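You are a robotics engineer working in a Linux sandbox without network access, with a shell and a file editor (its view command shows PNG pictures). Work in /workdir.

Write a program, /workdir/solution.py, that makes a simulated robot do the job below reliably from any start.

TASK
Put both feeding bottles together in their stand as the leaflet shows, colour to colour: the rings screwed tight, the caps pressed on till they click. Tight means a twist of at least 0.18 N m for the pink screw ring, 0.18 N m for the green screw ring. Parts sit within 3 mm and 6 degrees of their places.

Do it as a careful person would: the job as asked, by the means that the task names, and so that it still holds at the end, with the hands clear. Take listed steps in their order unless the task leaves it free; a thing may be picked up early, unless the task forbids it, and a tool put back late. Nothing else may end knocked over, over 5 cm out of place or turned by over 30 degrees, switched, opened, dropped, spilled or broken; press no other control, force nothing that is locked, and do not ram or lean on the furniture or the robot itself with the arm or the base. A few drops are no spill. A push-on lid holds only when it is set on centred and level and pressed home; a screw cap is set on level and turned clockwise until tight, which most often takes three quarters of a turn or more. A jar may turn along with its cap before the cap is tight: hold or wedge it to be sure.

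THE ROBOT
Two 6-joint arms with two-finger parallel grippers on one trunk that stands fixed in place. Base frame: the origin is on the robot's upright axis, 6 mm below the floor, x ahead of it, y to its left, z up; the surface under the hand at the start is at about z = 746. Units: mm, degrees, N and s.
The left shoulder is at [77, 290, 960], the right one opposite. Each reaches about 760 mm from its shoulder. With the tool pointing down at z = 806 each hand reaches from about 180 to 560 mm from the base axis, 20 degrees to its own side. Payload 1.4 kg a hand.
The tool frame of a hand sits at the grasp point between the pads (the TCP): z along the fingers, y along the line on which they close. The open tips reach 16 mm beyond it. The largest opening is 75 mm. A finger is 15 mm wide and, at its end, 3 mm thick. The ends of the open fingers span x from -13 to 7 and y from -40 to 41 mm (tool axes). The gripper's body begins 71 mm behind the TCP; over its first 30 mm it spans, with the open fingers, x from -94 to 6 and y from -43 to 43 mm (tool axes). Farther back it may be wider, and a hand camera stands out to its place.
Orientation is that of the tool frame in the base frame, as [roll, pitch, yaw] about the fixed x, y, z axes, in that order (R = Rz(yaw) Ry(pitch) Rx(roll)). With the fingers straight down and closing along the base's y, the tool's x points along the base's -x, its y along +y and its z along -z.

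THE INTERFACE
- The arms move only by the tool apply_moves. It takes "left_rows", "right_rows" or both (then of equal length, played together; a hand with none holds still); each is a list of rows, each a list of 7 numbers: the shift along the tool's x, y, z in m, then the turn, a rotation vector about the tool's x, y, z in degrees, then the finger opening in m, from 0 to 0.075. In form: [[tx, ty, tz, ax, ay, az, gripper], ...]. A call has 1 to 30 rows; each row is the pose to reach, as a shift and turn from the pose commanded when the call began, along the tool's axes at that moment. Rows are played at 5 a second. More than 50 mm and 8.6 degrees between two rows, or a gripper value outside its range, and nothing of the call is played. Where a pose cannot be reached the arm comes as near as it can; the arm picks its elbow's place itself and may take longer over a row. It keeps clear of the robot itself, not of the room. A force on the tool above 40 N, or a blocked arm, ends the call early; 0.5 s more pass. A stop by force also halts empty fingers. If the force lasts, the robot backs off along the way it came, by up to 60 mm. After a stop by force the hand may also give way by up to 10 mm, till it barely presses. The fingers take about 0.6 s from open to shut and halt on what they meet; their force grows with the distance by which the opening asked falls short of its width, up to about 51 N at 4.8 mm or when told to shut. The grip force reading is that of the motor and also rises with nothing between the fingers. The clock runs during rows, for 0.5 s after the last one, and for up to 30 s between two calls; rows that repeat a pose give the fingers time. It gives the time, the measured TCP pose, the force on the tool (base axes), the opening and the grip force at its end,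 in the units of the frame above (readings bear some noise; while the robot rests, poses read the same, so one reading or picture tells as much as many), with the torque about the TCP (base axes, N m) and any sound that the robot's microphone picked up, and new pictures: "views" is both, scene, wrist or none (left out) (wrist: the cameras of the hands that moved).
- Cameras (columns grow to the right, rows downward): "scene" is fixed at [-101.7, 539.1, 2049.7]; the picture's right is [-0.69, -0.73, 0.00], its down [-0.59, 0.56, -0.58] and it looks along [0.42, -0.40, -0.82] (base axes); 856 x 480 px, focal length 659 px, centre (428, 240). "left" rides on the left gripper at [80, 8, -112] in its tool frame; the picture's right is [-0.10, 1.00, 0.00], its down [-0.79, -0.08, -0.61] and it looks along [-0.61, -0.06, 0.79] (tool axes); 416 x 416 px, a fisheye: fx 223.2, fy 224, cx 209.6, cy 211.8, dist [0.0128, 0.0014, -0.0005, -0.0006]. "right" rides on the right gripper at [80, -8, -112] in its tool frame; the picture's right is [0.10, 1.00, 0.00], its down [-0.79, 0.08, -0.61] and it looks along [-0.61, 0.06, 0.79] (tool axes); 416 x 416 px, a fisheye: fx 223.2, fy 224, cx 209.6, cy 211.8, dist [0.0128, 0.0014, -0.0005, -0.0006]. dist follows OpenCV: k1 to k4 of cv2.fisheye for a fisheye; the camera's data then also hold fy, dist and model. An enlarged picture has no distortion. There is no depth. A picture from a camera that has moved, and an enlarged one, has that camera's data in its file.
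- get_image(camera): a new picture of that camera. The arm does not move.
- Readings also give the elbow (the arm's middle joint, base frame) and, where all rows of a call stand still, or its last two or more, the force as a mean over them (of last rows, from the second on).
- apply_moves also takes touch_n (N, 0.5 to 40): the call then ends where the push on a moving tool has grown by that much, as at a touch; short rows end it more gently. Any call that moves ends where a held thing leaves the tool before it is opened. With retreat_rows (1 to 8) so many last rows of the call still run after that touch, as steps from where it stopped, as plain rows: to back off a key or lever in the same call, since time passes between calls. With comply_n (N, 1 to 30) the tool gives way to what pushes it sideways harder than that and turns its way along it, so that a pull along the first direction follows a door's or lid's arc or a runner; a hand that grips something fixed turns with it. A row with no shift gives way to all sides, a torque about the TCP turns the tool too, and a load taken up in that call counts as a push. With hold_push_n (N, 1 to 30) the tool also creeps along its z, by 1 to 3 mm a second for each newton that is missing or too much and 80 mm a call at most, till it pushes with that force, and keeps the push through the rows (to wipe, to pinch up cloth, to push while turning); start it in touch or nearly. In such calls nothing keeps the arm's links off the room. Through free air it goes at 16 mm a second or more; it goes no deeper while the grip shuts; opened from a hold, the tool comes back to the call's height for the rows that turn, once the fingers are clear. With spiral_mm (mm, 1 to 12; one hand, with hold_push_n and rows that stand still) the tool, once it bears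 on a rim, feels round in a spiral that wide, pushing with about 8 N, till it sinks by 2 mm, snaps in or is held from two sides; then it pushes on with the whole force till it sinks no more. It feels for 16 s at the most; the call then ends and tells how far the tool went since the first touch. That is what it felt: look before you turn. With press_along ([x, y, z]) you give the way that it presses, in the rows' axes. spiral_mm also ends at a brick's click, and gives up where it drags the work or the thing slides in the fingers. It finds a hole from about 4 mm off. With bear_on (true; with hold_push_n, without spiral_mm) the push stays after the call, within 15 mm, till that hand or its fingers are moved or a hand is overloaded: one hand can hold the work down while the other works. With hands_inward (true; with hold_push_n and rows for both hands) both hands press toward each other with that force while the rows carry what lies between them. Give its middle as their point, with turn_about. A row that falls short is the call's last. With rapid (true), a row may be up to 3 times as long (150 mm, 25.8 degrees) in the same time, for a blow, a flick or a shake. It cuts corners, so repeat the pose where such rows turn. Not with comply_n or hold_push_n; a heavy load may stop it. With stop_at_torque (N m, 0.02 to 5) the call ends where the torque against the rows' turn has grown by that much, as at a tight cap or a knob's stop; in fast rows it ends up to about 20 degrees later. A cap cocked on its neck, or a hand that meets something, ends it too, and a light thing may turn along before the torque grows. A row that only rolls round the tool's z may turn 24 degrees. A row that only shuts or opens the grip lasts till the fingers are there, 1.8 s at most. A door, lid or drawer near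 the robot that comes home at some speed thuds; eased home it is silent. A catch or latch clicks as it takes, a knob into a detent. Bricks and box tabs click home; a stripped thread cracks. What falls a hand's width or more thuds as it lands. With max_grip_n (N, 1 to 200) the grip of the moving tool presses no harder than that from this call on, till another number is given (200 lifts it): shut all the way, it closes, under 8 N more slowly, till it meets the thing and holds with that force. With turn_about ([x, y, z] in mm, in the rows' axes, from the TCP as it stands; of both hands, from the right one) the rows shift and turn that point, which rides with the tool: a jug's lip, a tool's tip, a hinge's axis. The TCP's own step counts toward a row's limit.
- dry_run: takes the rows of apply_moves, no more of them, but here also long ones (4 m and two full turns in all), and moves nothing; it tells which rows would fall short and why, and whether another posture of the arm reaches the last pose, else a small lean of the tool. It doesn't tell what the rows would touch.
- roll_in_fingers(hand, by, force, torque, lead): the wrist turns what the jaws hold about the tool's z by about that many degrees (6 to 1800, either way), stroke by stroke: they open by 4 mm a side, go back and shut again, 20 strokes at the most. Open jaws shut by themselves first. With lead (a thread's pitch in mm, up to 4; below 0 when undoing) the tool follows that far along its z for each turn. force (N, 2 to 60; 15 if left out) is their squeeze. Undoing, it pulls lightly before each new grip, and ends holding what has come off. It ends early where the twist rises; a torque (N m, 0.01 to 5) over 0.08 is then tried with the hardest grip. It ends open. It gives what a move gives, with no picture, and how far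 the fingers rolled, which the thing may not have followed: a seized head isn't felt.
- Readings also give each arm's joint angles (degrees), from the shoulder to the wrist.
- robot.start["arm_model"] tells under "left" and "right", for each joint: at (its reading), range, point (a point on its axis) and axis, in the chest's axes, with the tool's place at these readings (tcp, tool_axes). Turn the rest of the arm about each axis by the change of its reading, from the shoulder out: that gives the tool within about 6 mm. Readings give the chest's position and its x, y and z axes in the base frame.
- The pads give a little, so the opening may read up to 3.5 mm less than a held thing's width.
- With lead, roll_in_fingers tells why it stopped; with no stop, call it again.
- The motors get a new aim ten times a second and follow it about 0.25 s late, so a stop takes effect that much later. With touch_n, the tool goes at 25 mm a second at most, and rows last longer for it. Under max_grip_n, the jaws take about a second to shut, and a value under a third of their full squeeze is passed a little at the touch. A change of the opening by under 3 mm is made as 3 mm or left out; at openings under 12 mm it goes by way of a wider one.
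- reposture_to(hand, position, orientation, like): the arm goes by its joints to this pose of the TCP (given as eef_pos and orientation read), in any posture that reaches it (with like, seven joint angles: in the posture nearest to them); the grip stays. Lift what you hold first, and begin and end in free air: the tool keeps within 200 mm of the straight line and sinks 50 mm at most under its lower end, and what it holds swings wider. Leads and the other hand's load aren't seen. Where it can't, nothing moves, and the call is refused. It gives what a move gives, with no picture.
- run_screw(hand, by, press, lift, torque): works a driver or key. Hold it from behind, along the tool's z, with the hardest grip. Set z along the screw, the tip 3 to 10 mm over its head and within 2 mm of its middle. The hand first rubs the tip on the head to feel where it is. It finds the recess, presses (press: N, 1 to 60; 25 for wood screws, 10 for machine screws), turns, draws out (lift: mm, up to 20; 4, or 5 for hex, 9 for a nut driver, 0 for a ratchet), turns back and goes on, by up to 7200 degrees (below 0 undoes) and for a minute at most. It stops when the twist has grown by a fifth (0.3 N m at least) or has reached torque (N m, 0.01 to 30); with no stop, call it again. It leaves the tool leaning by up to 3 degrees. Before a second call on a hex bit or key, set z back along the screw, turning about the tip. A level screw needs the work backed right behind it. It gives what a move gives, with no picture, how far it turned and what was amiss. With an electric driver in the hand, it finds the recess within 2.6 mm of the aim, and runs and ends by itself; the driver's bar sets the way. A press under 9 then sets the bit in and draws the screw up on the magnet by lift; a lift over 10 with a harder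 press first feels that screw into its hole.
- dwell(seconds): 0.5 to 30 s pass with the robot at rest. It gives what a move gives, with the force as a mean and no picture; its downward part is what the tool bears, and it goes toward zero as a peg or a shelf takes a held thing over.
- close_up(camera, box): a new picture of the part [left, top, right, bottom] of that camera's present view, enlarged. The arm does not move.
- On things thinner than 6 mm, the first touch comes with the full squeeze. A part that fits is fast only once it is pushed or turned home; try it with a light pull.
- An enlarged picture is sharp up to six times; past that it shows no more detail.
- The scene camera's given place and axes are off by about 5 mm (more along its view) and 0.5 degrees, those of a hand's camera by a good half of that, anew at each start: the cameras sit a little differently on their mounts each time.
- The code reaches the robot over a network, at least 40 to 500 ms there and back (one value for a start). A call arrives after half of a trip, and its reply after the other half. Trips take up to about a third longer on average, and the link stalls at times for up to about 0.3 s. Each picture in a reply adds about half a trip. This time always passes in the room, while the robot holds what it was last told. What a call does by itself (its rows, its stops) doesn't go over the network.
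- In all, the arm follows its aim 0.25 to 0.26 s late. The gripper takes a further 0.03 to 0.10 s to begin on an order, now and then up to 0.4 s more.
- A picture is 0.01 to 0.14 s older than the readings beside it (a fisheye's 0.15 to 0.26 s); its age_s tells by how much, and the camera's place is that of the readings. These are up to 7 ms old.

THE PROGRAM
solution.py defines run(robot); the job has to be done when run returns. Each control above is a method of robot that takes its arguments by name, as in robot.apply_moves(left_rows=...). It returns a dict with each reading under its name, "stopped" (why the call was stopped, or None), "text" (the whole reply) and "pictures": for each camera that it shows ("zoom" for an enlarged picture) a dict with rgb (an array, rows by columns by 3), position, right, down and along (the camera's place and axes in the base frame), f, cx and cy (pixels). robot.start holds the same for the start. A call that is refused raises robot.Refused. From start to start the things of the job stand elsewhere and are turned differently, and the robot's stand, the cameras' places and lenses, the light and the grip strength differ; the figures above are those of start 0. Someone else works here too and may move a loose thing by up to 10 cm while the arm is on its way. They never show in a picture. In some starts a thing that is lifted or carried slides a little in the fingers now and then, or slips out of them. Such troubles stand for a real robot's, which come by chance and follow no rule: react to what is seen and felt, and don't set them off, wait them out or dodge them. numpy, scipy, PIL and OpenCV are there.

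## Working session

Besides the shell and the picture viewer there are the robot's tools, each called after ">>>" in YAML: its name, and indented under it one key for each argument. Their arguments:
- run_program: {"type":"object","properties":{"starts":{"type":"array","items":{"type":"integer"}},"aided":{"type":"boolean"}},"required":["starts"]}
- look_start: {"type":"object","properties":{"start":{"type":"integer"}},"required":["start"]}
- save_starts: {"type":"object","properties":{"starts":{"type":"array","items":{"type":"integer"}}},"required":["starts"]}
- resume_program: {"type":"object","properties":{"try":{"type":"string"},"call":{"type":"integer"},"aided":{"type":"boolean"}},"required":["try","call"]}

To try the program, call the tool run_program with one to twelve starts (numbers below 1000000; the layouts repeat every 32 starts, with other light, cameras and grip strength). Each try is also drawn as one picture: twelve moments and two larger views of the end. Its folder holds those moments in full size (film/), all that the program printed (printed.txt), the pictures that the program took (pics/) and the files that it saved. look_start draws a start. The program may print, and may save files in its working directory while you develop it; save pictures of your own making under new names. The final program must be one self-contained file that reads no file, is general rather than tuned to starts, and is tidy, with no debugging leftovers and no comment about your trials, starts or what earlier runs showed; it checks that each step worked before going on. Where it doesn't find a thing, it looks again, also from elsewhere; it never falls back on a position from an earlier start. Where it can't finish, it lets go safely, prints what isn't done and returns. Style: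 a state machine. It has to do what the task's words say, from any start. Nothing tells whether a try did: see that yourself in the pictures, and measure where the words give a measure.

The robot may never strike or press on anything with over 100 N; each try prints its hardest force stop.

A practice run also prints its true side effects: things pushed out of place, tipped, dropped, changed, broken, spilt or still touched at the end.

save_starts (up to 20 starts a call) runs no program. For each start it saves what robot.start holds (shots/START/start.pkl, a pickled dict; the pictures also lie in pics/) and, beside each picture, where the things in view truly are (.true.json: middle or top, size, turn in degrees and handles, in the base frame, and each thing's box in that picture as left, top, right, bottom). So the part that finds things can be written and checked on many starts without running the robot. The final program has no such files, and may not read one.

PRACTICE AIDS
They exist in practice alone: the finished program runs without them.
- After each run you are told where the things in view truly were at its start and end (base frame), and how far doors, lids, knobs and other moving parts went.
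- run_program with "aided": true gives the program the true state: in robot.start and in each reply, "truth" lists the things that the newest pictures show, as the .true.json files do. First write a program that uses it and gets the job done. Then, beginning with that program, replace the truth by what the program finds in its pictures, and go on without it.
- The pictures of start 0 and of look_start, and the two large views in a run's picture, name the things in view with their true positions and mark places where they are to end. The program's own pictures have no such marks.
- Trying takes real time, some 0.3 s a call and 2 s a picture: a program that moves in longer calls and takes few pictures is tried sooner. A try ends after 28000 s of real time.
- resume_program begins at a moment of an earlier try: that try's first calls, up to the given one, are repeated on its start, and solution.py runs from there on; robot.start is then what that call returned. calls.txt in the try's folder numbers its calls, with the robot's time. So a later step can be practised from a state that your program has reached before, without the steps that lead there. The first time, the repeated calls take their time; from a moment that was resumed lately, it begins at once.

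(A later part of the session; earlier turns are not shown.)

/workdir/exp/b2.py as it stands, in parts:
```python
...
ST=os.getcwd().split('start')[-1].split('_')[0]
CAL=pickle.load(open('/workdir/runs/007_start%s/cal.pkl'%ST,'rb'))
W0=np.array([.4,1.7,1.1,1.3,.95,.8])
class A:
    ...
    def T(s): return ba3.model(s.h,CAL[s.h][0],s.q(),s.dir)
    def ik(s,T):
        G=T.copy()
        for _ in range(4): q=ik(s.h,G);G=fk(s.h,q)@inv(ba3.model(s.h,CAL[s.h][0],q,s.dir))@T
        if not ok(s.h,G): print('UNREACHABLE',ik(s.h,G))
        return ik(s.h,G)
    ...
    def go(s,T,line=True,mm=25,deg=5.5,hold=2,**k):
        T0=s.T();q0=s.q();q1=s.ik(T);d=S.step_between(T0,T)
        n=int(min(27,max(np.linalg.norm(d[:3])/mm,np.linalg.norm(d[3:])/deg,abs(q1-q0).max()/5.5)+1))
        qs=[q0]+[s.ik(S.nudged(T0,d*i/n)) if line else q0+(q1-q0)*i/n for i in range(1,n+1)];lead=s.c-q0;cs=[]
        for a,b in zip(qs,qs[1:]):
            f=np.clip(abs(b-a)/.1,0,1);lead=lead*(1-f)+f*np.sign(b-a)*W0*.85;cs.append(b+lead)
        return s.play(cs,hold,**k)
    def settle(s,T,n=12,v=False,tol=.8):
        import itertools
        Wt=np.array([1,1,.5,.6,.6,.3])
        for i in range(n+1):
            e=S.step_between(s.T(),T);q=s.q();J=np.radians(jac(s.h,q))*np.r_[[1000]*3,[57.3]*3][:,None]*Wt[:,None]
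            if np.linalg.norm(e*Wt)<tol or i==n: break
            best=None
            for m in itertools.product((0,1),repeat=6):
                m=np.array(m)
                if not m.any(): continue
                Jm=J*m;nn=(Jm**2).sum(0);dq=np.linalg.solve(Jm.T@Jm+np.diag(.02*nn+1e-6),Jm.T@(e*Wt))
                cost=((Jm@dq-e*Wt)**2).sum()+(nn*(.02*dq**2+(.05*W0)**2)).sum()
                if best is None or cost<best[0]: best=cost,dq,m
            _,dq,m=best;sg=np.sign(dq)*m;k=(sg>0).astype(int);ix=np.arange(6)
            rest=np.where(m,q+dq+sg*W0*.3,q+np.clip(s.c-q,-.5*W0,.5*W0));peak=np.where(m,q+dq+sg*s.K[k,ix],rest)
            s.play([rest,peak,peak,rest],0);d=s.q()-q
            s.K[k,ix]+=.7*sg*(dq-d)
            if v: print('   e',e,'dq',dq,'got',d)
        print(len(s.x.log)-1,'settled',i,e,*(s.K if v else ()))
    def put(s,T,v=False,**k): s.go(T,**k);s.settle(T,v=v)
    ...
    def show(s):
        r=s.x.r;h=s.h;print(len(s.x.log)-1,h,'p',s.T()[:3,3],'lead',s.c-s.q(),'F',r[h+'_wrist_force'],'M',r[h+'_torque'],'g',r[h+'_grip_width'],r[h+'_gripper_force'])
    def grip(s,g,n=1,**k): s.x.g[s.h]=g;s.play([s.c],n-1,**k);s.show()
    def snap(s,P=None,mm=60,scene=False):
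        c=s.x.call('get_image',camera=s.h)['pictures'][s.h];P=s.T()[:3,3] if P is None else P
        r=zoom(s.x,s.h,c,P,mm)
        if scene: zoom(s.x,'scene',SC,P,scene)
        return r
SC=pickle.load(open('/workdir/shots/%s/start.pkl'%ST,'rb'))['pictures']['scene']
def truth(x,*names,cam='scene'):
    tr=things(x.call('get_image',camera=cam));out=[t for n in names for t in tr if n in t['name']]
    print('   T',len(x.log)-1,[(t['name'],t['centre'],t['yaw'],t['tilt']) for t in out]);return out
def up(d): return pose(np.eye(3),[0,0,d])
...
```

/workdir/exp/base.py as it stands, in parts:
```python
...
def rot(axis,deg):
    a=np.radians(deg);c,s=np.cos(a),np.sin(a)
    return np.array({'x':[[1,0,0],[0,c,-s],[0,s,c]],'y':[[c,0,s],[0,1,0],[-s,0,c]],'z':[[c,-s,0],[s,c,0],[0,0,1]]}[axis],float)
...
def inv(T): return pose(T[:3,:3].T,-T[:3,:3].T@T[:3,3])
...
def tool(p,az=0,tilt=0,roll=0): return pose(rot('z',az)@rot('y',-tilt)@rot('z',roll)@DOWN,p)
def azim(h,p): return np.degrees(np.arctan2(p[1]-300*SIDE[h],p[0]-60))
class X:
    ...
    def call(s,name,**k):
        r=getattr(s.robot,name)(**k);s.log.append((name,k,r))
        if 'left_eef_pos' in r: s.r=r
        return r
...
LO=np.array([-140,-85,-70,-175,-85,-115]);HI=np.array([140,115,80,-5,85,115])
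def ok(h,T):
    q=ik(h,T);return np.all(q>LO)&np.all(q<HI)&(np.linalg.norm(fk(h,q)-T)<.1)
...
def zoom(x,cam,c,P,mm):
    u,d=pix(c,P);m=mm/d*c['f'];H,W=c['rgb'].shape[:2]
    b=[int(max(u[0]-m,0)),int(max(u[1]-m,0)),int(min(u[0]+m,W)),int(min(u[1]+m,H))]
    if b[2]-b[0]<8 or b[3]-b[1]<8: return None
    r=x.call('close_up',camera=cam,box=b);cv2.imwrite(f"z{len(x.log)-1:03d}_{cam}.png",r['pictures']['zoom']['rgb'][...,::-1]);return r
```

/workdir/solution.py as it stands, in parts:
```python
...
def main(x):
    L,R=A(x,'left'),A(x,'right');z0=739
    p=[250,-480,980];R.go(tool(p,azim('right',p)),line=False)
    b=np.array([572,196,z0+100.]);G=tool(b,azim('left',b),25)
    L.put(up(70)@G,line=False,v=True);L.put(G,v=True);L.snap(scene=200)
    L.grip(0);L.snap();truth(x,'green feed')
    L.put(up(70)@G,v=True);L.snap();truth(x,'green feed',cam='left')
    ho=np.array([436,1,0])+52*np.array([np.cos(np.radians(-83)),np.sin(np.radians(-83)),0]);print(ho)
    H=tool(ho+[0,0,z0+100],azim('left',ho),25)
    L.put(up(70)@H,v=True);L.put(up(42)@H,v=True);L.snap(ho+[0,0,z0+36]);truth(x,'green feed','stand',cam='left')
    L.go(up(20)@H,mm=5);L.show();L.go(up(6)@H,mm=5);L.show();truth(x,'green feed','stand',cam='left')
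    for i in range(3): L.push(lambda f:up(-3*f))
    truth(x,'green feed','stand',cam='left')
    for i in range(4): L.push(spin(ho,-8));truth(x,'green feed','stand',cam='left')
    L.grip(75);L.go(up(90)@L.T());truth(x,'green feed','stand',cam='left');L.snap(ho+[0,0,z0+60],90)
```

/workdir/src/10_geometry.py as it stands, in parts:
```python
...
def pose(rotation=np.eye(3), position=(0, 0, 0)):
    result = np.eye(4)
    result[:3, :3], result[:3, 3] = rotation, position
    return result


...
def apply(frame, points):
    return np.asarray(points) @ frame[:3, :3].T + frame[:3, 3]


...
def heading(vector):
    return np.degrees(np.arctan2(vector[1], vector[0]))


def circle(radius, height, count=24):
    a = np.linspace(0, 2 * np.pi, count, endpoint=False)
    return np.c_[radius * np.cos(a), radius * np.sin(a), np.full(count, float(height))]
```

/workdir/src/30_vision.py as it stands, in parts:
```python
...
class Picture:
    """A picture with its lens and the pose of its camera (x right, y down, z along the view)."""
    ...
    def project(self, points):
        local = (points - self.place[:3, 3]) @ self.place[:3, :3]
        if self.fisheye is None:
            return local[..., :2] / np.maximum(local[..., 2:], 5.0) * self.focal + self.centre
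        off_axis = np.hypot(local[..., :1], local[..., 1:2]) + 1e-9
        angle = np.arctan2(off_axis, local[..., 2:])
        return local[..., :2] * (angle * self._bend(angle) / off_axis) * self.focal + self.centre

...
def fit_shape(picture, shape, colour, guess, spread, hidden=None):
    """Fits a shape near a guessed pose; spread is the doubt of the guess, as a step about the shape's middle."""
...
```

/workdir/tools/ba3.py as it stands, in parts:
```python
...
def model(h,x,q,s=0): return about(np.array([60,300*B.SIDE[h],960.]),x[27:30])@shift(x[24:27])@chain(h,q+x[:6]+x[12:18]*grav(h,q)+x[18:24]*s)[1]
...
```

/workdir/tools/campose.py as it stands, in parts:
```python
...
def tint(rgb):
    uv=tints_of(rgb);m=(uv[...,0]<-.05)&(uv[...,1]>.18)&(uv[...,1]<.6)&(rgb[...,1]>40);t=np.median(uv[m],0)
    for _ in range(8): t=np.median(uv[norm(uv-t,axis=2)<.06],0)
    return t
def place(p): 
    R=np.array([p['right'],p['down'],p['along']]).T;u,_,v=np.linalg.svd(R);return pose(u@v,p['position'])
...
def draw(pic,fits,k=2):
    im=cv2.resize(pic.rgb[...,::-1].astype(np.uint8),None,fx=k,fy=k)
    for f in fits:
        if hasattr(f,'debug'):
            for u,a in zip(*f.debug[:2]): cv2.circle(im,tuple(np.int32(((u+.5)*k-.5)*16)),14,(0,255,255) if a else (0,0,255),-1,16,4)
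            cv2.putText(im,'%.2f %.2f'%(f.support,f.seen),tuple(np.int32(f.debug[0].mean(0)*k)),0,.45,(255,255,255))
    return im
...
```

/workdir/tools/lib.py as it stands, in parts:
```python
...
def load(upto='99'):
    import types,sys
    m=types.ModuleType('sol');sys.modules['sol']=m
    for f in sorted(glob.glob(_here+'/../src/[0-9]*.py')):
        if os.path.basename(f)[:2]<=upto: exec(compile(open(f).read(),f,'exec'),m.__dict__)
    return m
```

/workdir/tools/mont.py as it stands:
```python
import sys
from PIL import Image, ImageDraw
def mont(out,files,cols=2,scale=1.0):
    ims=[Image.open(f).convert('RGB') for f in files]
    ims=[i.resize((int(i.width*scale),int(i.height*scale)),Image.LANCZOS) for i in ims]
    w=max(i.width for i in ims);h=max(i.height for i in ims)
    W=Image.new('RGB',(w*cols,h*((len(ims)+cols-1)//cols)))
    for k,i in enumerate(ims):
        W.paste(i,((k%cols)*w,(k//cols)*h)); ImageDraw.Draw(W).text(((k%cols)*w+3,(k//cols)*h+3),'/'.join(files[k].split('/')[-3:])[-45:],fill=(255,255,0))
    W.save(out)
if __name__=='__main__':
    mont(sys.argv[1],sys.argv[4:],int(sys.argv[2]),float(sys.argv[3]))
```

View /workdir/view/a.png

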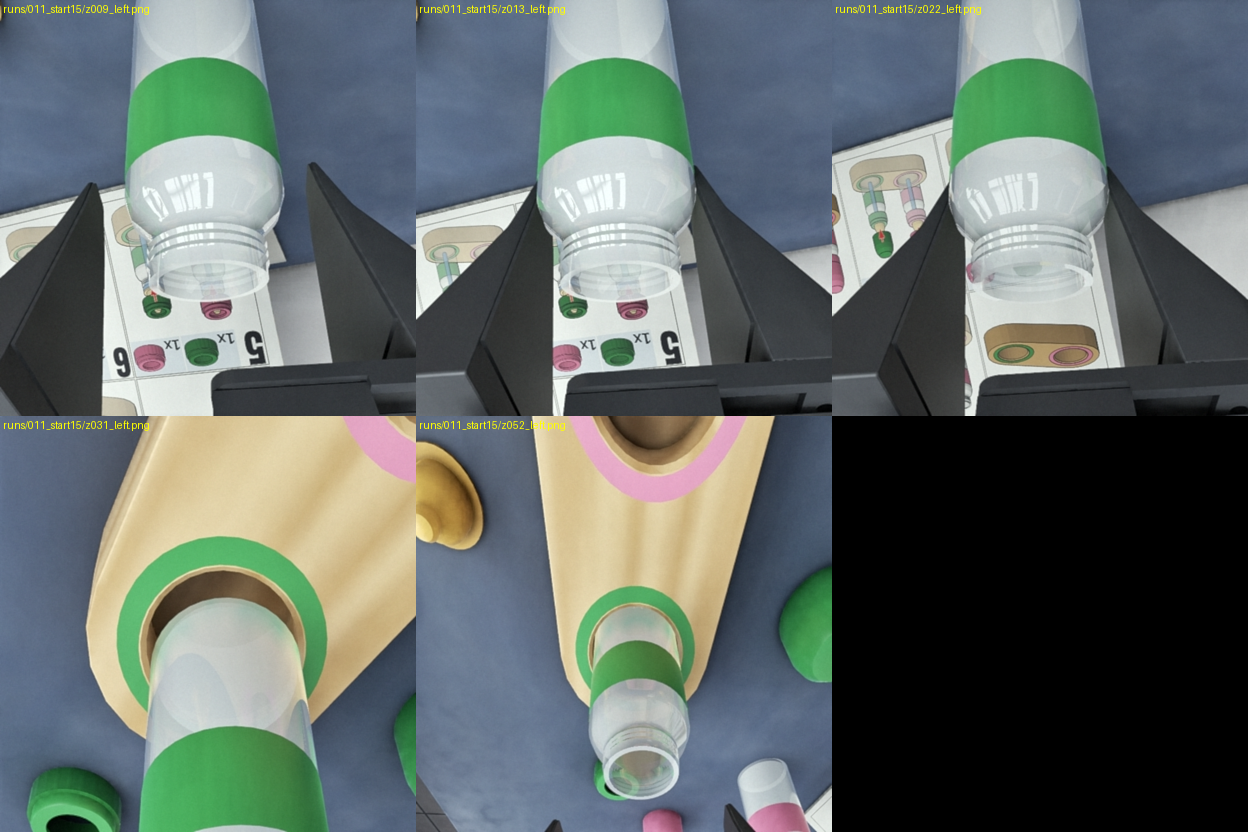

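```bash
cd /workdir && export OMP_NUM_THREADS=1 && cat >> exp/b2.py <<'E'
def look(s,kind,col,G,spread=(4,4,4,4,4,4),mm=None,hide=()):
    sh=S.SHAPES[kind];c=s.x.call('get_image',camera=s.h)['pictures'][s.h]
    if s.tint is None: s.tint=campose.tint(pickle.load(open('/workdir/shots/%s/start.pkl'%ST,'rb'))['pictures'][s.h]['rgb'])
    r=zoom(s.x,s.h,c,S.apply(G,sh.middle),mm or sh.size+20);pic=S.Picture(r['pictures']['zoom'],s.T()@CAL[s.h][1],s.tint)
    f=S.fit_shape(pic,sh,col,G,spread);cv2.imwrite(f'z{len(s.x.log)-1:03d}_{s.h}.png',campose.draw(pic,[f],1))
    print('   look',kind,f.pose[:3,3],f.pose[:3,2]*57.3,'%.2f %.2f'%(f.support,f.seen));return f.pose
def upr(p): return pose(np.eye(3),p)
E
python3 - <<'E'
import sys;sys.path.insert(0,'tools')
from ba0 import *
TR,obs=pickle.load(open('runs/007_start15/fits.pkl','rb'))
for j in (2,5): print(TR[j][3],np.median([heading(o['fit'].pose[:3,2]) for o in obs if o['j']==j]))
E
```

```text
[395. 283. 751.] 107.95617313482973
[370. 179. 751.] 166.4796345109711
```

```bash
cd /workdir && cat >> exp/b2.py <<'E'
def margin(h,T):
    q=ik(h,T);return min((q-LO).min(),(HI-q).min()) if ok(h,T) else -1
def best(h,Ts): 
    T=max(Ts,key=lambda T:margin(h,T));print('  margin',margin(h,T),ik(h,T));return T
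E
cat > exp/e6.py <<'E'
def main(x):
    L,R=A(x,'left'),A(x,'right');z0=739
    P=pose(rot('z',108)@rot('y',82.3),[395,283,751])@up(-56)
    mouth=np.array([442,-51,z0+134.]);opts=[]
    for al in range(35,90,5):
        for sg in(1,-1):
            g=tool([0,0,101],0,al,90-90*sg);G=P@g
            for yaw in range(0,360,10):
                H=pose(rot('z',yaw),mouth-[0,0,98])@g
                opts.append((min(margin('left',G),margin('left',H),margin('left',up(110)@H),(G@[80,0,-112,1])[2]-z0-50),al,sg,yaw,G,H))
    opts.sort(key=lambda o:-o[0]);print([o[:4] for o in opts[:40:4]]);_,al,sg,yaw,G,H=opts[0]
    L.go(up(60)@L.T());L.x.g['left']=56
    L.go(up(170)@G,line=False);L.put(up(50)@G);P2=look(L,'tube','blue',P)
    G[:3,3]=S.apply(P2,[0,0,101])+[0,0,2];L.put(G);L.snap(scene=170);L.grip(0);L.go(up(150)@G);P=look(L,'tube','blue',L.T()@inv(G)@P2);g=inv(P)@L.T()
    H=best('left',[pose(rot('z',y),mouth+[0,0,12])@g for y in range(0,360,5)])
    L.go(up(20)@H,line=False);L.put(H);look(L,'tube','blue',L.T()@inv(g));L.snap(scene=170)
    L.put(up(-85)@H);L.snap();L.put(up(-99)@H);L.snap();L.grip(50);L.snap();truth(x,'tube','green feed',cam='left')
    L.go(up(60)@L.T());L.snap(mouth)
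    t=np.array([533,104,z0]);g=tool([0,0,20],0,25)
    G=best('left',[pose(rot('z',azim('left',t)),t)@g]);L.go(up(170)@G,line=False);L.put(up(40)@G);P=look(L,'teat','amber',upr(t));L.put(G);L.snap()
    L.grip(0,max_grip_n=12);L.snap();L.go(up(170)@G);P=look(L,'teat','amber',L.T()@inv(g));g=inv(P)@L.T()
    H=best('left',[pose(rot('z',y),mouth+[0,0,6])@g for y in range(0,360,5)])
    L.put(up(35)@H);L.snap(mouth);L.put(up(11)@H);L.snap(mouth);L.go(up(0)@H,mm=3);L.show();L.snap(mouth);L.grip(50,max_grip_n=200);L.go(up(50)@H);L.snap(mouth);truth(x,'tube','amber','green feed',cam='left')
E
cat exp/base.py exp/b2.py exp/e6.py > solution.py
```

```text
(no output)
```

>>> resume_program:
  try: "011_start15"
  call: 49
  aided: true

```text
start 15: the program crashed; ended at 98 s after 30 calls; force stops 1, the hardest at 40 N; side effects: none; picture: runs/012_start15/film.png
truly, at the start (base frame, mm): beech bottle stand middle [436.0, 1.0, 757.0], turned -83.0 degrees; pink feeding bottle middle [604.0, -166.0, 802.0], turned 75.0 degrees; blue vent tube middle [395.0, 283.0, 751.0], turned -159.0 degrees; amber teat middle [337.0, -11.0, 759.0], turned -175.0 degrees; green feeding bottle middle [572.0, 196.0, 802.0], turned 8.0 degrees; blue vent tube middle [370.0, 179.0, 751.0], turned -95.0 degrees; amber teat middle [533.0, 104.0, 759.0], turned -77.0 degrees; pink screw ring middle [277.0, 318.0, 751.0], turned 145.0 degrees; pink teat cap middle [518.0, -268.0, 764.0], turned 85.0 degrees; green screw ring middle [449.0, -185.0, 751.0], turned -64.0 degrees; green teat cap middle [562.0, -20.0, 764.0], turned 132.0 degrees; white draining block middle [504.0, 311.0, 757.0], turned -86.0 degrees
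truly, at the end (base frame, mm): beech bottle stand middle [437.0, 0.0, 757.0], turned -84.0 degrees; pink feeding bottle middle [604.0, -166.0, 802.0], turned 75.0 degrees; blue vent tube middle [395.0, 283.0, 751.0], turned -159.0 degrees; amber teat middle [337.0, -11.0, 759.0], turned -175.0 degrees; green feeding bottle middle [442.0, -51.0, 810.0], turned -50.0 degrees; blue vent tube middle [370.0, 179.0, 751.0], turned -95.0 degrees; amber teat middle [533.0, 104.0, 759.0], turned -77.0 degrees; pink screw ring middle [277.0, 318.0, 751.0], turned 145.0 degrees; pink teat cap middle [518.0, -268.0, 764.0], turned 85.0 degrees; green screw ring middle [449.0, -185.0, 751.0], turned -64.0 degrees; green teat cap middle [562.0, -20.0, 764.0], turned 132.0 degrees; white draining block middle [504.0, 311.0, 757.0], turned -86.0 degrees
t64(41.66344227730906), 40, 1, 300), (np.float64(41.66344227730906), 40, 1, 340), (np.float64(38.68236728215393), 45, 1, 300), (np.float64(38.68236728215393), 45, 1, 340), (np.float64(37.003198701399796), 40, 1, 350), (np.float64(35.89066888487032), 50, 1, 270), (np.float64(35.89066888487032), 50, 1, 310), (np.float64(35.89066888487032), 50, 1, 350), (np.float64(33.230857111268946), 55, 1, 10), (np.float64(33.230857111268946), 55, 1, 300)]
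UNREACHABLE [-41.21  61.13 -76.24  -5.06 -11.91 -30.99]
UNREACHABLE [-41.21  61.13 -76.24  -5.06 -11.91 -30.99]
15 settled 12 [ 1.47  1.15 -0.6   0.47 -0.85  2.79]
   look tube [415.43 236.35 745.33] [-18.72  53.52   8.31] 0.97 1.00
  !! 29 stopped in row 3 (left hand): the force on the tool passed its limit at 40 N (the readings are from after the stop); the commanded pose is now the measured one ['stops so far: 1, the hardest at 40 N', 'stopped in row 3 (left hand): the force on the tool passed its limit at 40 N (the readings are from after the stop); the commanded pose is now the measured one']
Traceback (most recent call last):
  File "solution.py", line 65, in run
    try: main(x)
         ~~~~^^^
  File "solution.py", line 187, in main
    G[:3,3]=S.apply(P2,[0,0,101])+[0,0,2];L.put(G);L.snap(scene=170);L.grip(0);L.go(up(150)@G);P=look(L,'tube','blue',L.T()@inv(G)@P2);g=inv(P)@L.T()
                                          ~~~~~^^^
  File "solution.py", line 145, in put
    def put(s,T,v=False,**k): s.go(T,**k);s.settle(T,v=v)
                                          ~~~~~~~~^^^^^^^
  File "solution.py", line 141, in settle
    s.play([rest,peak,peak,rest],0);d=s.q()-q
    ~~~~~~^^^^^^^^^^^^^^^^^^^^^^^^^
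  File "solution.py", line 115, in play
    q=s.q();r=s.x.call('apply_moves',**{s.h+'_rows':rows+rows[-1:]*hold},**k);s.c=cs[-1];d=s.q()-q;s.dir=np.clip(s.dir+d/.12,-1,1);s.note()
              ~~~~~~~~^^^^^^^^^^^^^^^^^^^^^^^^^^^^^^^^^^^^^^^^^^^^^^^^^^^^^^^
  File "solution.py", line 45, in call
    r=getattr(s.robot,name)(**k);s.log.append((name,k,r))
Refused: row 2 steps farther than a row can; nothing moved
```

```bash
cd /workdir && export OMP_NUM_THREADS=1 && cat > tools/trace.py <<'E'
import sys;sys.path.insert(0,'tools')
from ba3 import *
run,h,a,b=sys.argv[1:5];CAL=pickle.load(open('runs/007_start%s/cal.pkl'%run.split('start')[-1],'rb'))
for i,(n,k,r) in enumerate(pickle.load(open(run+'/log.pkl','rb'))):
    if int(a)<=i<=int(b) and 'left_eef_pos' in r:
        q=B.ik(h,TT(r,h));T=model(h,CAL[h][0],q);print(i,T[:3,3],'cam',apply(T,[80,0,-112]),'q',q,r[h+'_wrist_force'],r[h+'_torque'])
E
python3 tools/trace.py runs/012_start15 left 14 30; ls runs/012_start15/film
```

```text
14 [380.12 323.94 807.73] cam [377.92 340.92 944.29] q [ 29.01  39.01  25.69 -49.65 -39.54  69.9 ] [0.1, -1.8, -2.9] [-0.02, -0.09, 0.07]
15 [379.55 323.32 807.31] cam [377.49 340.06 943.91] q [ 28.9   39.04  25.69 -49.58 -39.39  69.69] [0.3, -1.4, -2.0] [-0.01, -0.1, 0.06]
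18 [380.52 332.53 769.81] cam [377.26 348.32 906.5 ] q [ 30.44  45.18  26.37 -57.5  -39.4   70.97] [0.8, 0.0, 2.9] [-0.07, 0.01, -0.06]
19 [383.3  333.23 766.59] cam [378.67 348.09 903.34] q [ 30.29  45.72  26.15 -58.65 -39.4   71.17] [-0.8, -4.4, 0.8] [0.04, -0.1, 0.09]
20 [382.75 333.04 765.08] cam [378.05 347.62 901.86] q [ 30.27  45.9   26.25 -58.94 -39.3   71.04] [-1.0, -4.1, 0.4] [0.05, -0.09, 0.02]
21 [383.82 333.53 765.17] cam [379.15 348.11 901.95] q [ 30.24  46.06  25.83 -58.62 -39.28  70.96] [-1.2, -3.0, 0.8] [0.1, -0.1, 0.02]
22 [382.96 332.41 765.14] cam [378.17 347.18 901.9 ] q [ 30.12  46.15  25.74 -58.33 -39.3   70.4 ] [-1.6, -2.1, 0.4] [0.16, -0.15, 0.05]
23 [382.95 332.72 765.34] cam [378.3  347.53 902.1 ] q [ 30.18  46.11  25.76 -58.3  -39.3   70.5 ] [-1.3, -2.1, 0.3] [0.17, -0.09, 0.0]
24 [383.44 332.92 765.44] cam [379.26 347.89 902.19] q [ 30.17  46.15  25.63 -58.17 -39.29  70.78] [-1.2, -3.2, 1.3] [0.25, -0.09, 0.02]
25 [384.68 333.47 766.11] cam [380.52 348.18 902.9 ] q [ 30.08  46.28  24.94 -57.45 -39.14  70.38] [-3.2, -4.2, 3.9] [0.0, -0.1, 0.07]
26 [382.96 332.8  765.15] cam [378.4  348.06 901.86] q [ 30.14  46.65  24.81 -57.11 -39.28  69.36] [-0.4, -2.8, 1.9] [0.12, -0.09, 0.08]
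27 [382.06 333.51 765.43] cam [377.13 348.9  902.11] q [ 30.35  46.66  24.8  -56.9  -39.32  68.85] [1.0, -2.4, 1.4] [0.14, -0.06, 0.0]
28 [385.64 334.47 766.92] cam [383.04 350.38 903.61] q [ 30.15  46.84  23.68 -55.75 -39.19  70.05] [-2.7, -3.4, 1.0] [-0.04, -0.08, 0.1]
29 [387.43 333.64 766.19] cam [384.22 349.8  902.84] q [ 29.86  47.4   22.86 -55.31 -39.33  69.41] [-1.0, -0.1, 1.9] [0.68, -0.12, 0.17]
00_0s.png
01_13s.png
02_18s.png
03_28s.png
04_34s.png
05_46s.png
06_52s.png
07_69s.png
08_74s.png
09_86s.png
10_92s.png
11_98s.png
```

View /workdir/runs/012_start15/film.png

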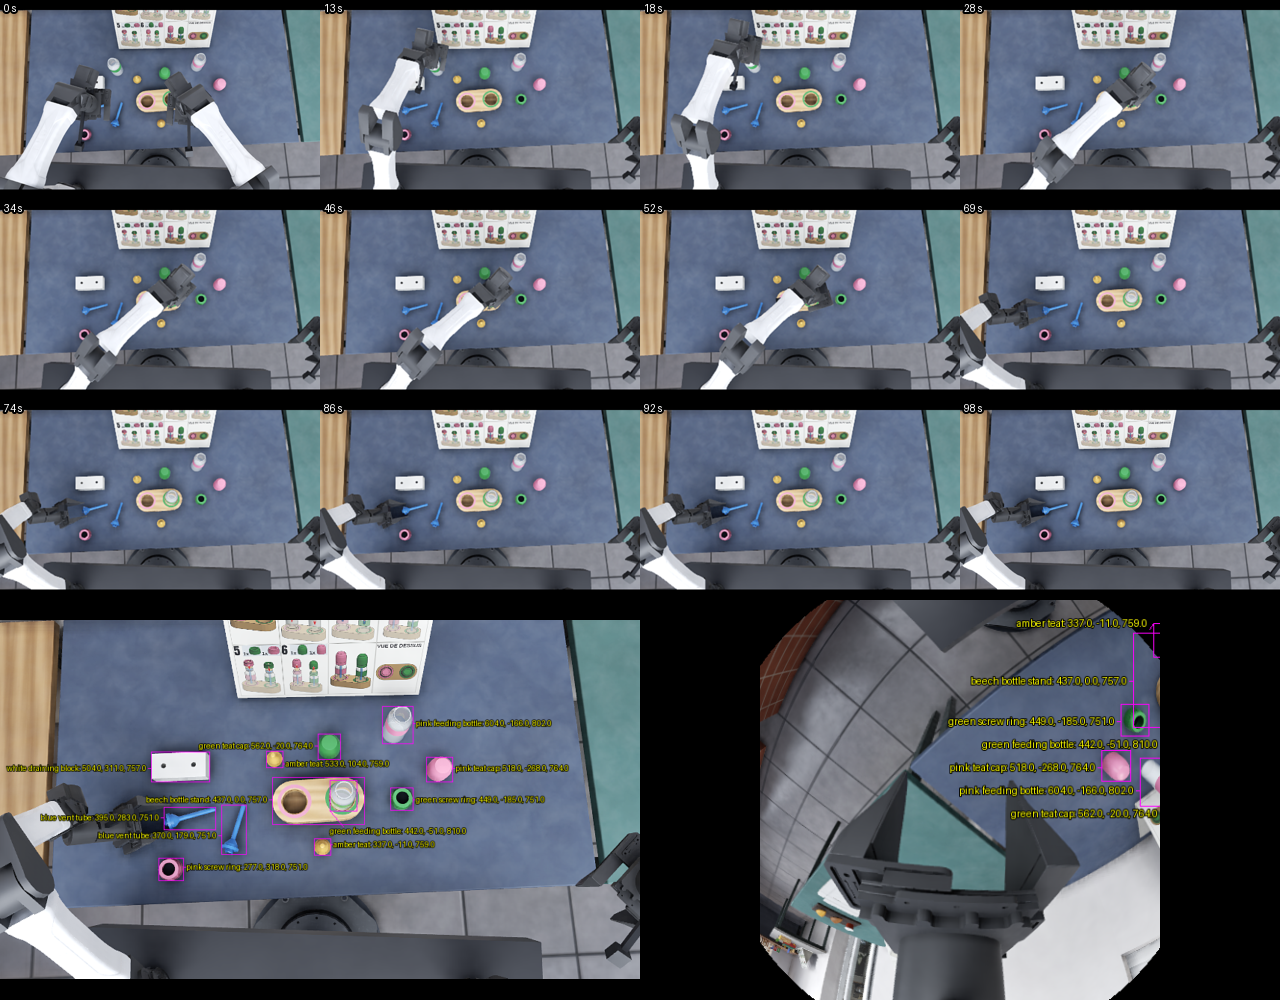

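```bash
cd /workdir && python3 - <<'E'
s=open('exp/b2.py').read()
s=s.replace("s.K[k,ix]+=.7*sg*(dq-d)","s.K[k,ix]=np.clip(s.K[k,ix]+.7*sg*(dq-d),.5*W0,2*W0)")
s=s.replace("s.c=cs[-1];d=","s.c=s.q() if r['stopped'] else cs[-1];d=")
open('exp/b2.py','w').write(s)
s=open('exp/e6.py').read()
s=s.replace("print([o[:4] for o in opts[:40:4]]);","").replace("L.go(up(60)@L.T());","""L.go(tool([380,150,980],-20,10),line=False)
    for n,(t,r) in enumerate(((85,0),(85,90),(85,-90))):
        L.go(tool([520,-100,1020],-41,t,r),line=False);z=zoom(x,'scene',SC,S.apply(L.T(),[-20,0,-130]),190)['pictures']['zoom'];pickle.dump((L.T(),z),open(f'hand{n}.pkl','wb'))
    L.go(tool([380,150,980],-20,10),line=False);""").replace("+[0,0,2]","+[0,0,6]")
open('exp/e6.py','w').write(s)
E
cat exp/base.py exp/b2.py exp/e6.py > solution.py
```

```text
(no output)
```

>>> resume_program:
  try: "011_start15"
  call: 49
  aided: true

```text
start 15: the program ran to its end; ended at 303 s after 182 calls; force stops 0; side effects: none; picture: runs/013_start15/film.png
truly, at the start (base frame, mm): beech bottle stand middle [436.0, 1.0, 757.0], turned -83.0 degrees; pink feeding bottle middle [604.0, -166.0, 802.0], turned 75.0 degrees; blue vent tube middle [395.0, 283.0, 751.0], turned -159.0 degrees; amber teat middle [337.0, -11.0, 759.0], turned -175.0 degrees; green feeding bottle middle [572.0, 196.0, 802.0], turned 8.0 degrees; blue vent tube middle [370.0, 179.0, 751.0], turned -95.0 degrees; amber teat middle [533.0, 104.0, 759.0], turned -77.0 degrees; pink screw ring middle [277.0, 318.0, 751.0], turned 145.0 degrees; pink teat cap middle [518.0, -268.0, 764.0], turned 85.0 degrees; green screw ring middle [449.0, -185.0, 751.0], turned -64.0 degrees; green teat cap middle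 [562.0, -20.0, 764.0], turned 132.0 degrees; white draining block middle [504.0, 311.0, 757.0], turned -86.0 degrees
truly, at the end (base frame, mm): beech bottle stand middle [437.0, 0.0, 757.0], turned -84.0 degrees; pink feeding bottle middle [604.0, -166.0, 802.0], turned 75.0 degrees; blue vent tube middle [442.0, -52.0, 831.0], turned 10.0 degrees; amber teat middle [337.0, -11.0, 759.0], turned -175.0 degrees; green feeding bottle middle [443.0, -51.0, 810.0], turned -51.0 degrees; blue vent tube middle [370.0, 179.0, 751.0], turned -95.0 degrees; amber teat middle [456.0, -45.0, 902.0], turned -116.0 degrees; pink screw ring middle [277.0, 318.0, 751.0], turned 145.0 degrees; pink teat cap middle [518.0, -268.0, 764.0], turned 85.0 degrees; green screw ring middle [449.0, -185.0, 751.0], turned -64.0 degrees; green teat cap middle [562.0, -20.0, 764.0], turned 132.0 degrees; leaflet middle [781.0, -10.0, 872.0], turned -87.0 degrees; white draining block middle [504.0, 311.0, 757.0], turned -86.0 degrees
22 settled 12 [ 2.58 -3.86  0.76  0.46 -2.02  3.29]
   look tube [414.68 234.83 744.86] [-18.4   53.62   8.33] 0.95 1.00
37 settled 12 [ 2.3  -1.6  -1.36  0.34 -1.03  1.23]
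41 left p [378.92 330.38 767.54] lead [-0.49  0.77  0.55 -1.76 -0.7   0.32] F [-2.9, -3.2, -0.7] M [-0.04, -0.13, 0.09] g 35.3 53.8
   look tube [418.15 233.31 897.12] [-18.39  53.58   8.58] 0.94 1.00
  margin 45.86123965854468 [-42.6   27.01 -15.71 -50.86  -0.62  -2.89]
58 settled 12 [-0.28 -1.07 -0.8  -0.46 -0.73  0.28]
   look tube [441.34 -49.4  884.96] [ 1.02 -1.24 57.28] 0.77 1.00
76 settled 12 [-1.19 -1.27  0.2   0.02 -0.3   0.08]
91 settled 12 [-0.85 -2.09  0.75 -0.13 -0.39 -0.04]
94 left p [437.54 -43.37 893.02] lead [-0.21  0.36 -0.44 -0.5   0.38  0.21] F [-0.4, 0.5, -0.7] M [-0.02, -0.02, 0.0] g 50.3 0.0
   T 97 [('blue vent tube', [443.0, -51.0, 831.0], 17.0, 0), ('blue vent tube', [370.0, 179.0, 751.0], -95.0, 82), ('green feeding bottle', [442.0, -51.0, 810.0], -49.0, 0)]
  margin 60.25960259592947 [-22.51  52.91  -9.74 -68.17  -0.    -0.  ]
121 settled 12 [-0.36 -1.6   0.02 -0.02 -0.64  0.38]
   look teat [532.24 106.22 740.27] [-0.64  0.19 57.3 ] 0.93 1.00
136 settled 12 [-0.71 -2.25 -0.17  0.05 -0.04 -0.04]
139 left p [533.84 106.19 759.27] lead [-0.35  0.51 -0.35 -0.57  0.37  0.5 ] F [-0.9, 0.6, 0.3] M [-0.06, -0.01, 0.0] g 22.9 5.9
   look teat [530.09 103.44 905.28] [ 0.04  5.02 57.08] 0.37 1.00
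  margin 30.16187532913456 [-43.29  48.9  -35.74 -35.16  -1.73 -17.39]
157 settled 12 [-0.07 -0.82  3.72 -1.83 -2.23  0.11]
172 settled 12 [-0.72 -1.   -0.94 -0.39 -0.62  0.  ]
175 left p [447.59 -51.84 907.05] lead [-0.44 -1.36  3.03 -2.83  0.86  0.64] F [9.3, -9.1, 5.1] M [0.06, 0.2, -0.07] g 20.1 9.7
178 left p [448.13 -52.47 908.2 ] lead [-0.45 -1.33  3.2  -2.78  1.09  0.71] F [0.2, -0.4, -0.3] M [0.0, 0.0, 0.01] g 50.0 0.1
   T 182 [('blue vent tube', [442.0, -52.0, 831.0], 10.0, 0), ('blue vent tube', [370.0, 179.0, 751.0], -95.0, 82), ('amber teat', [337.0, -11.0, 759.0], -175.0, 0), ('amber teat', [456.0, -45.0, 902.0], -116.0, 24), ('green feeding bottle', [443.0, -51.0, 810.0], -51.0, 0)]
```

```bash
cd /workdir && rm -f view/a.png; python3 tools/mont.py view/a.png 5 0.9 runs/013_start15/z*left.png; python3 -c "
import pickle
a=pickle.load(open('runs/013_start15/log.pkl','rb'))[0][2];b=pickle.load(open('runs/011_start15/log.pkl','rb'))[49][2]
print(a['left_eef_pos'],a['time_s'],b['left_eef_pos'],b['time_s'])"; sed -n 45,52p runs/011_start15/calls.txt | cut -c1-150
```

```text
[444.2, -53.1, 910.9] 53.9 [444.1, -53.3, 910.7] 53.9
45 48.9 s get_image
46 50.5 s apply_moves
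47 50.5 s get_image
48 51.5 s apply_moves
49 53.9 s apply_moves
50 53.9 s get_image
51 54.0 s get_image
52 54.1 s close_up
```

View /workdir/view/a.png

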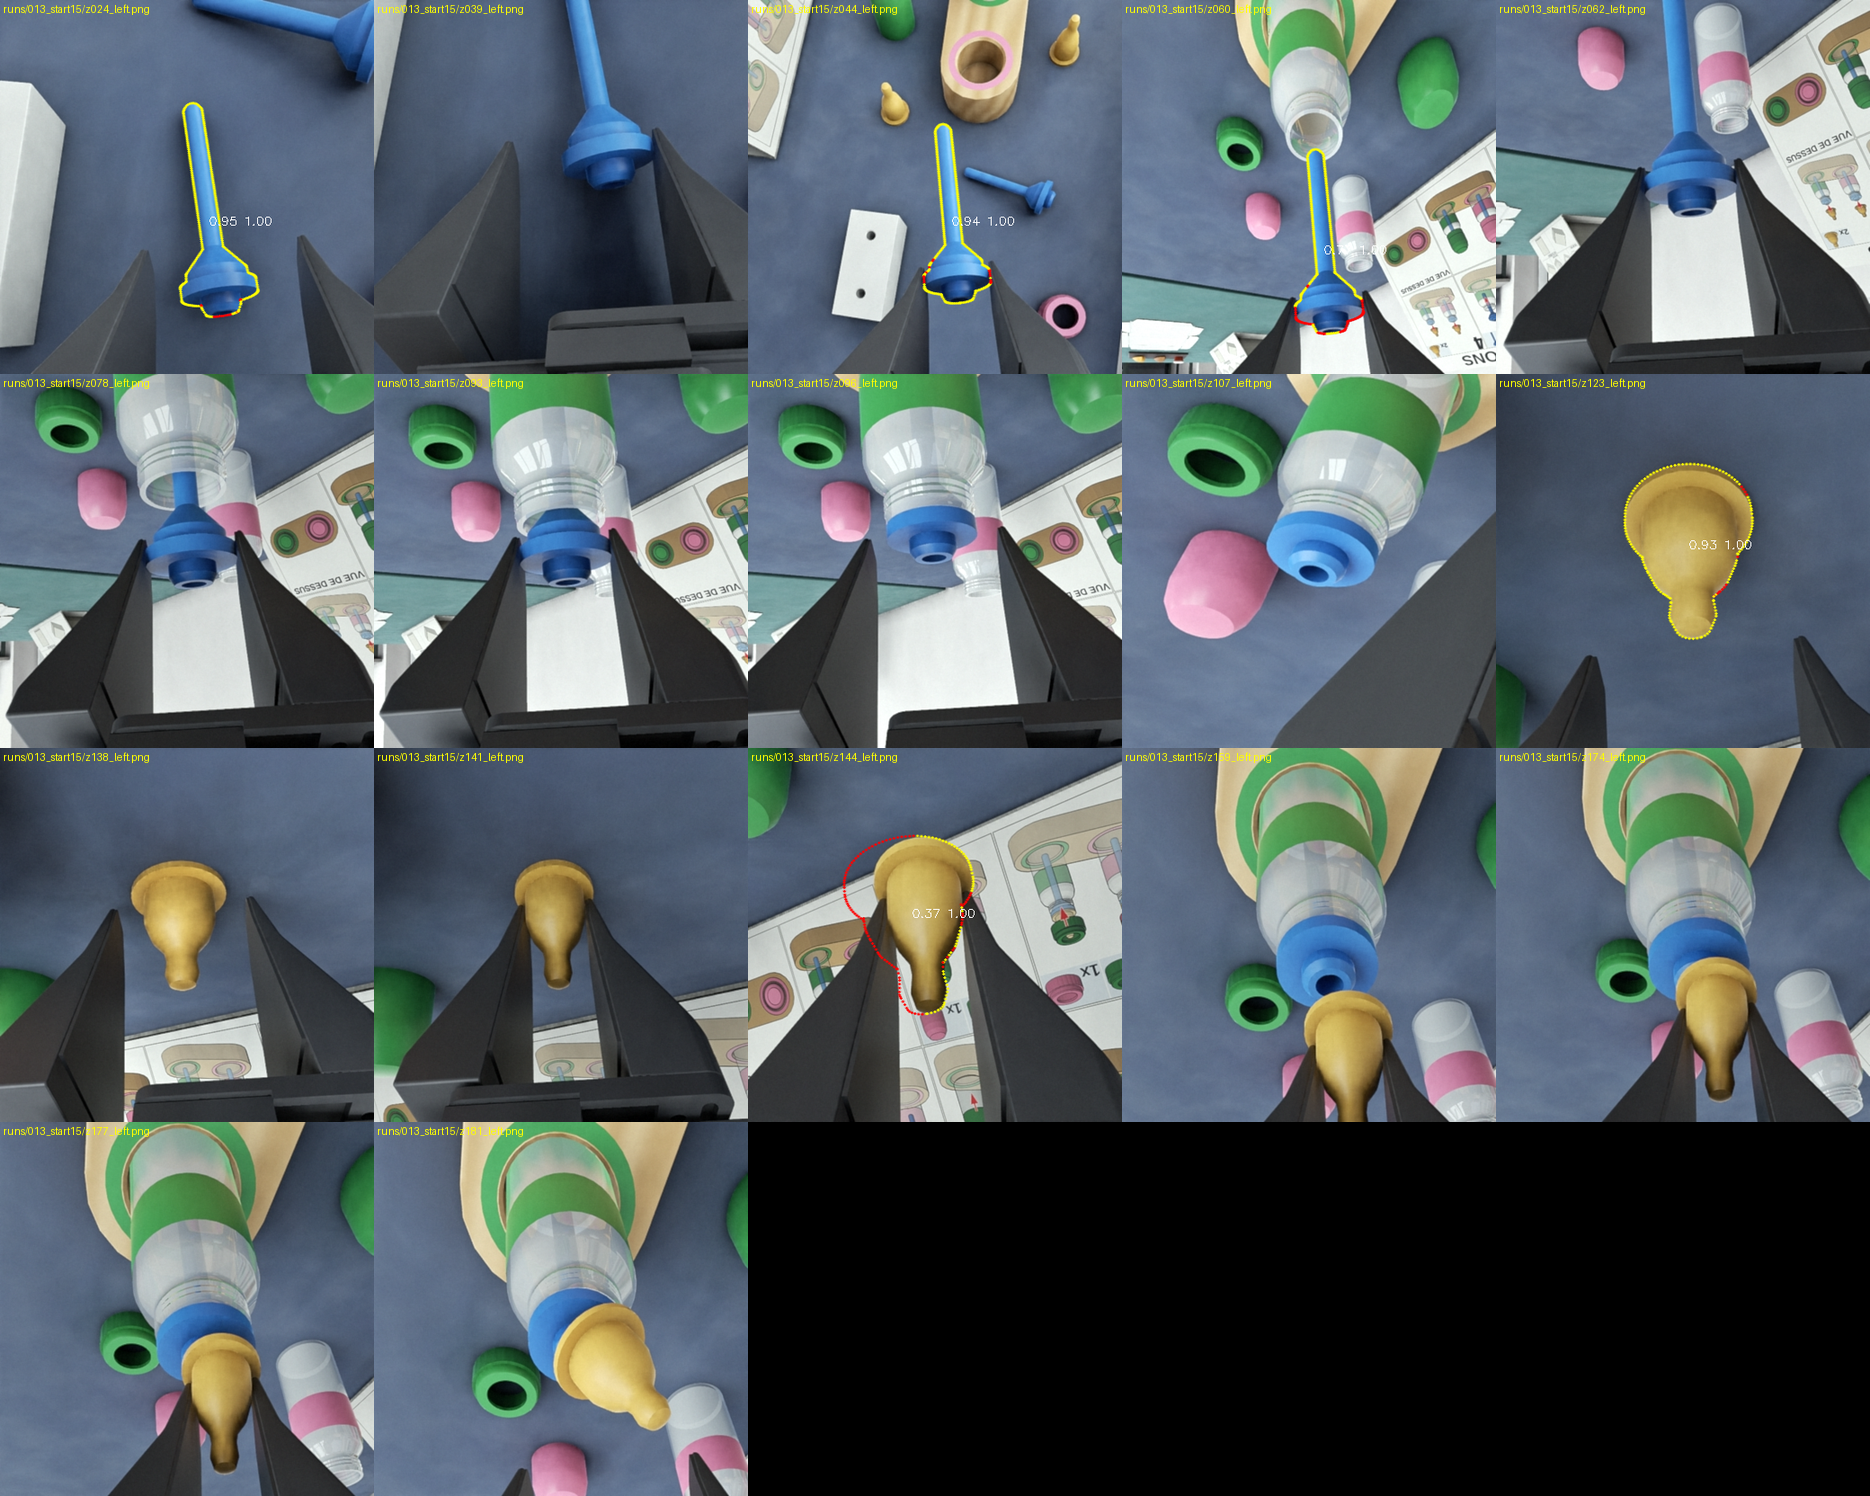

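```bash
cd /workdir && export OMP_NUM_THREADS=1 && rm -f view/a.png && python3 - <<'E'
import sys;sys.path.insert(0,'tools')
from ba3 import *
from campose import place
log=pickle.load(open('runs/013_start15/log.pkl','rb'))
for i in (23,38,43): print([t for t in log[i][2]['truth'] if 'tube' in t['name']][0])
ims=[]
for n in range(3):
    T,z=pickle.load(open(f'runs/013_start15/hand{n}.pkl','rb'));pic=Picture(z,place(z),0);k=2
    im=cv2.resize((255*(z['rgb'][...,::-1]/255)**.55).astype(np.uint8),None,fx=k,fy=k)
    for a in range(-100,101,20):
        for b in range(-280,21,20):
            u=pic.project(apply(T,[0,a,b] if n==0 else [a,0,b]))*k;cv2.circle(im,tuple(np.int32(u)),4 if a%100==0 and b%100==0 else 2,(0,0,255) if a%100==0 or b%100==0 else (0,255,255),-1)
    ims.append(im[:,380:1340])
cv2.imwrite('view/a.png',np.hstack(ims[:2]))
E
python3 tools/trace.py runs/013_start15 left 21 41 | cut -c1-120
```

```text
{'name': 'blue vent tube', 'centre': [395.0, 283.0, 751.0], 'size': [36.0, 36.0, 112.0], 'yaw': -159.0, 'tilt': 82, 'foot_top_z': [721.0, 782.0]}
{'name': 'blue vent tube', 'centre': [387.0, 279.0, 751.0], 'size': [36.0, 36.0, 112.0], 'yaw': -163.0, 'tilt': 82, 'foot_top_z': [718.0, 783.0]}
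{'name': 'blue vent tube', 'centre': [401.0, 284.0, 905.0], 'size': [36.0, 36.0, 112.0], 'yaw': -166.0, 'tilt': 82, 'foot_top_z': [872.0, 937.0]}
21 [377.18 329.01 806.41] cam [377.82 344.44 943.18] q [ 29.62  39.59  24.33 -47.37 -38.1   68.54] [-2.0, -3.3, -1.2] [0
22 [378.59 328.15 806.19] cam [379.35 345.09 942.78] q [ 29.52  40.18  23.8  -47.02 -38.64  68.48] [-3.1, -2.7, -0.8] [0
25 [378.61 331.79 768.39] cam [376.64 346.   905.28] q [ 30.26  44.84  26.93 -57.87 -38.61  71.39] [0.9, 0.2, 2.4] [0.02
26 [378.   330.66 766.76] cam [376.76 346.39 903.49] q [ 30.28  45.42  26.87 -57.87 -39.03  71.55] [0.0, -1.3, -1.7] [0.
27 [378.29 330.47 767.07] cam [376.87 346.65 903.74] q [ 30.29  45.46  26.87 -57.88 -39.24  71.6 ] [-2.0, -2.0, 0.4] [-0
28 [378.48 330.47 767.08] cam [377.04 346.66 903.75] q [ 30.28  45.43  26.92 -57.99 -39.27  71.73] [-0.8, -2.3, 0.1] [-0
29 [379.06 330.77 766.99] cam [377.51 346.68 903.7 ] q [ 30.26  45.41  26.89 -58.12 -39.21  71.87] [-0.5, -1.2, -0.2] [-
30 [378.78 330.78 766.68] cam [377.17 346.91 903.36] q [ 30.3   45.55  26.81 -58.03 -39.27  71.66] [0.8, -1.4, -0.3] [0.
31 [380.01 331.56 767.79] cam [378.23 347.64 904.48] q [ 30.32  45.46  26.53 -57.76 -39.3   71.71] [-2.5, -2.4, -0.7] [-
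32 [381.27 332.33 767.2 ] cam [378.13 347.9  903.92] q [ 30.3   45.74  26.04 -57.73 -39.3   70.93] [-2.8, -4.0, 0.4] [0.
33 [380.6  331.74 766.95] cam [377.61 347.79 903.61] q [ 30.26  46.02  25.73 -57.2  -39.36  70.33] [-2.8, -4.1, 1.8] [0.
34 [380.13 331.55 766.72] cam [377.57 347.98 903.35] q [ 30.29  46.15  25.65 -56.98 -39.4   70.29] [-2.0, -2.9, 1.9] [0.
35 [380.23 331.34 766.83] cam [377.67 347.78 903.45] q [ 30.25  46.13  25.67 -57.   -39.41  70.34] [-2.6, -1.3, 0.4] [-0
36 [380.12 331.55 767.12] cam [377.72 348.03 903.74] q [ 30.29  46.1   25.64 -56.86 -39.39  70.33] [-0.4, -1.2, -1.2] [0
37 [379.84 331.35 766.91] cam [377.59 347.89 903.54] q [ 30.29  46.11  25.71 -56.91 -39.38  70.39] [-2.4, -2.3, -0.4] [0
41 [378.68 330.85 767.36] cam [377.46 347.71 903.96] q [ 30.27  46.09  25.64 -56.33 -39.26  70.31] [-2.9, -3.2, -0.7] [-
```

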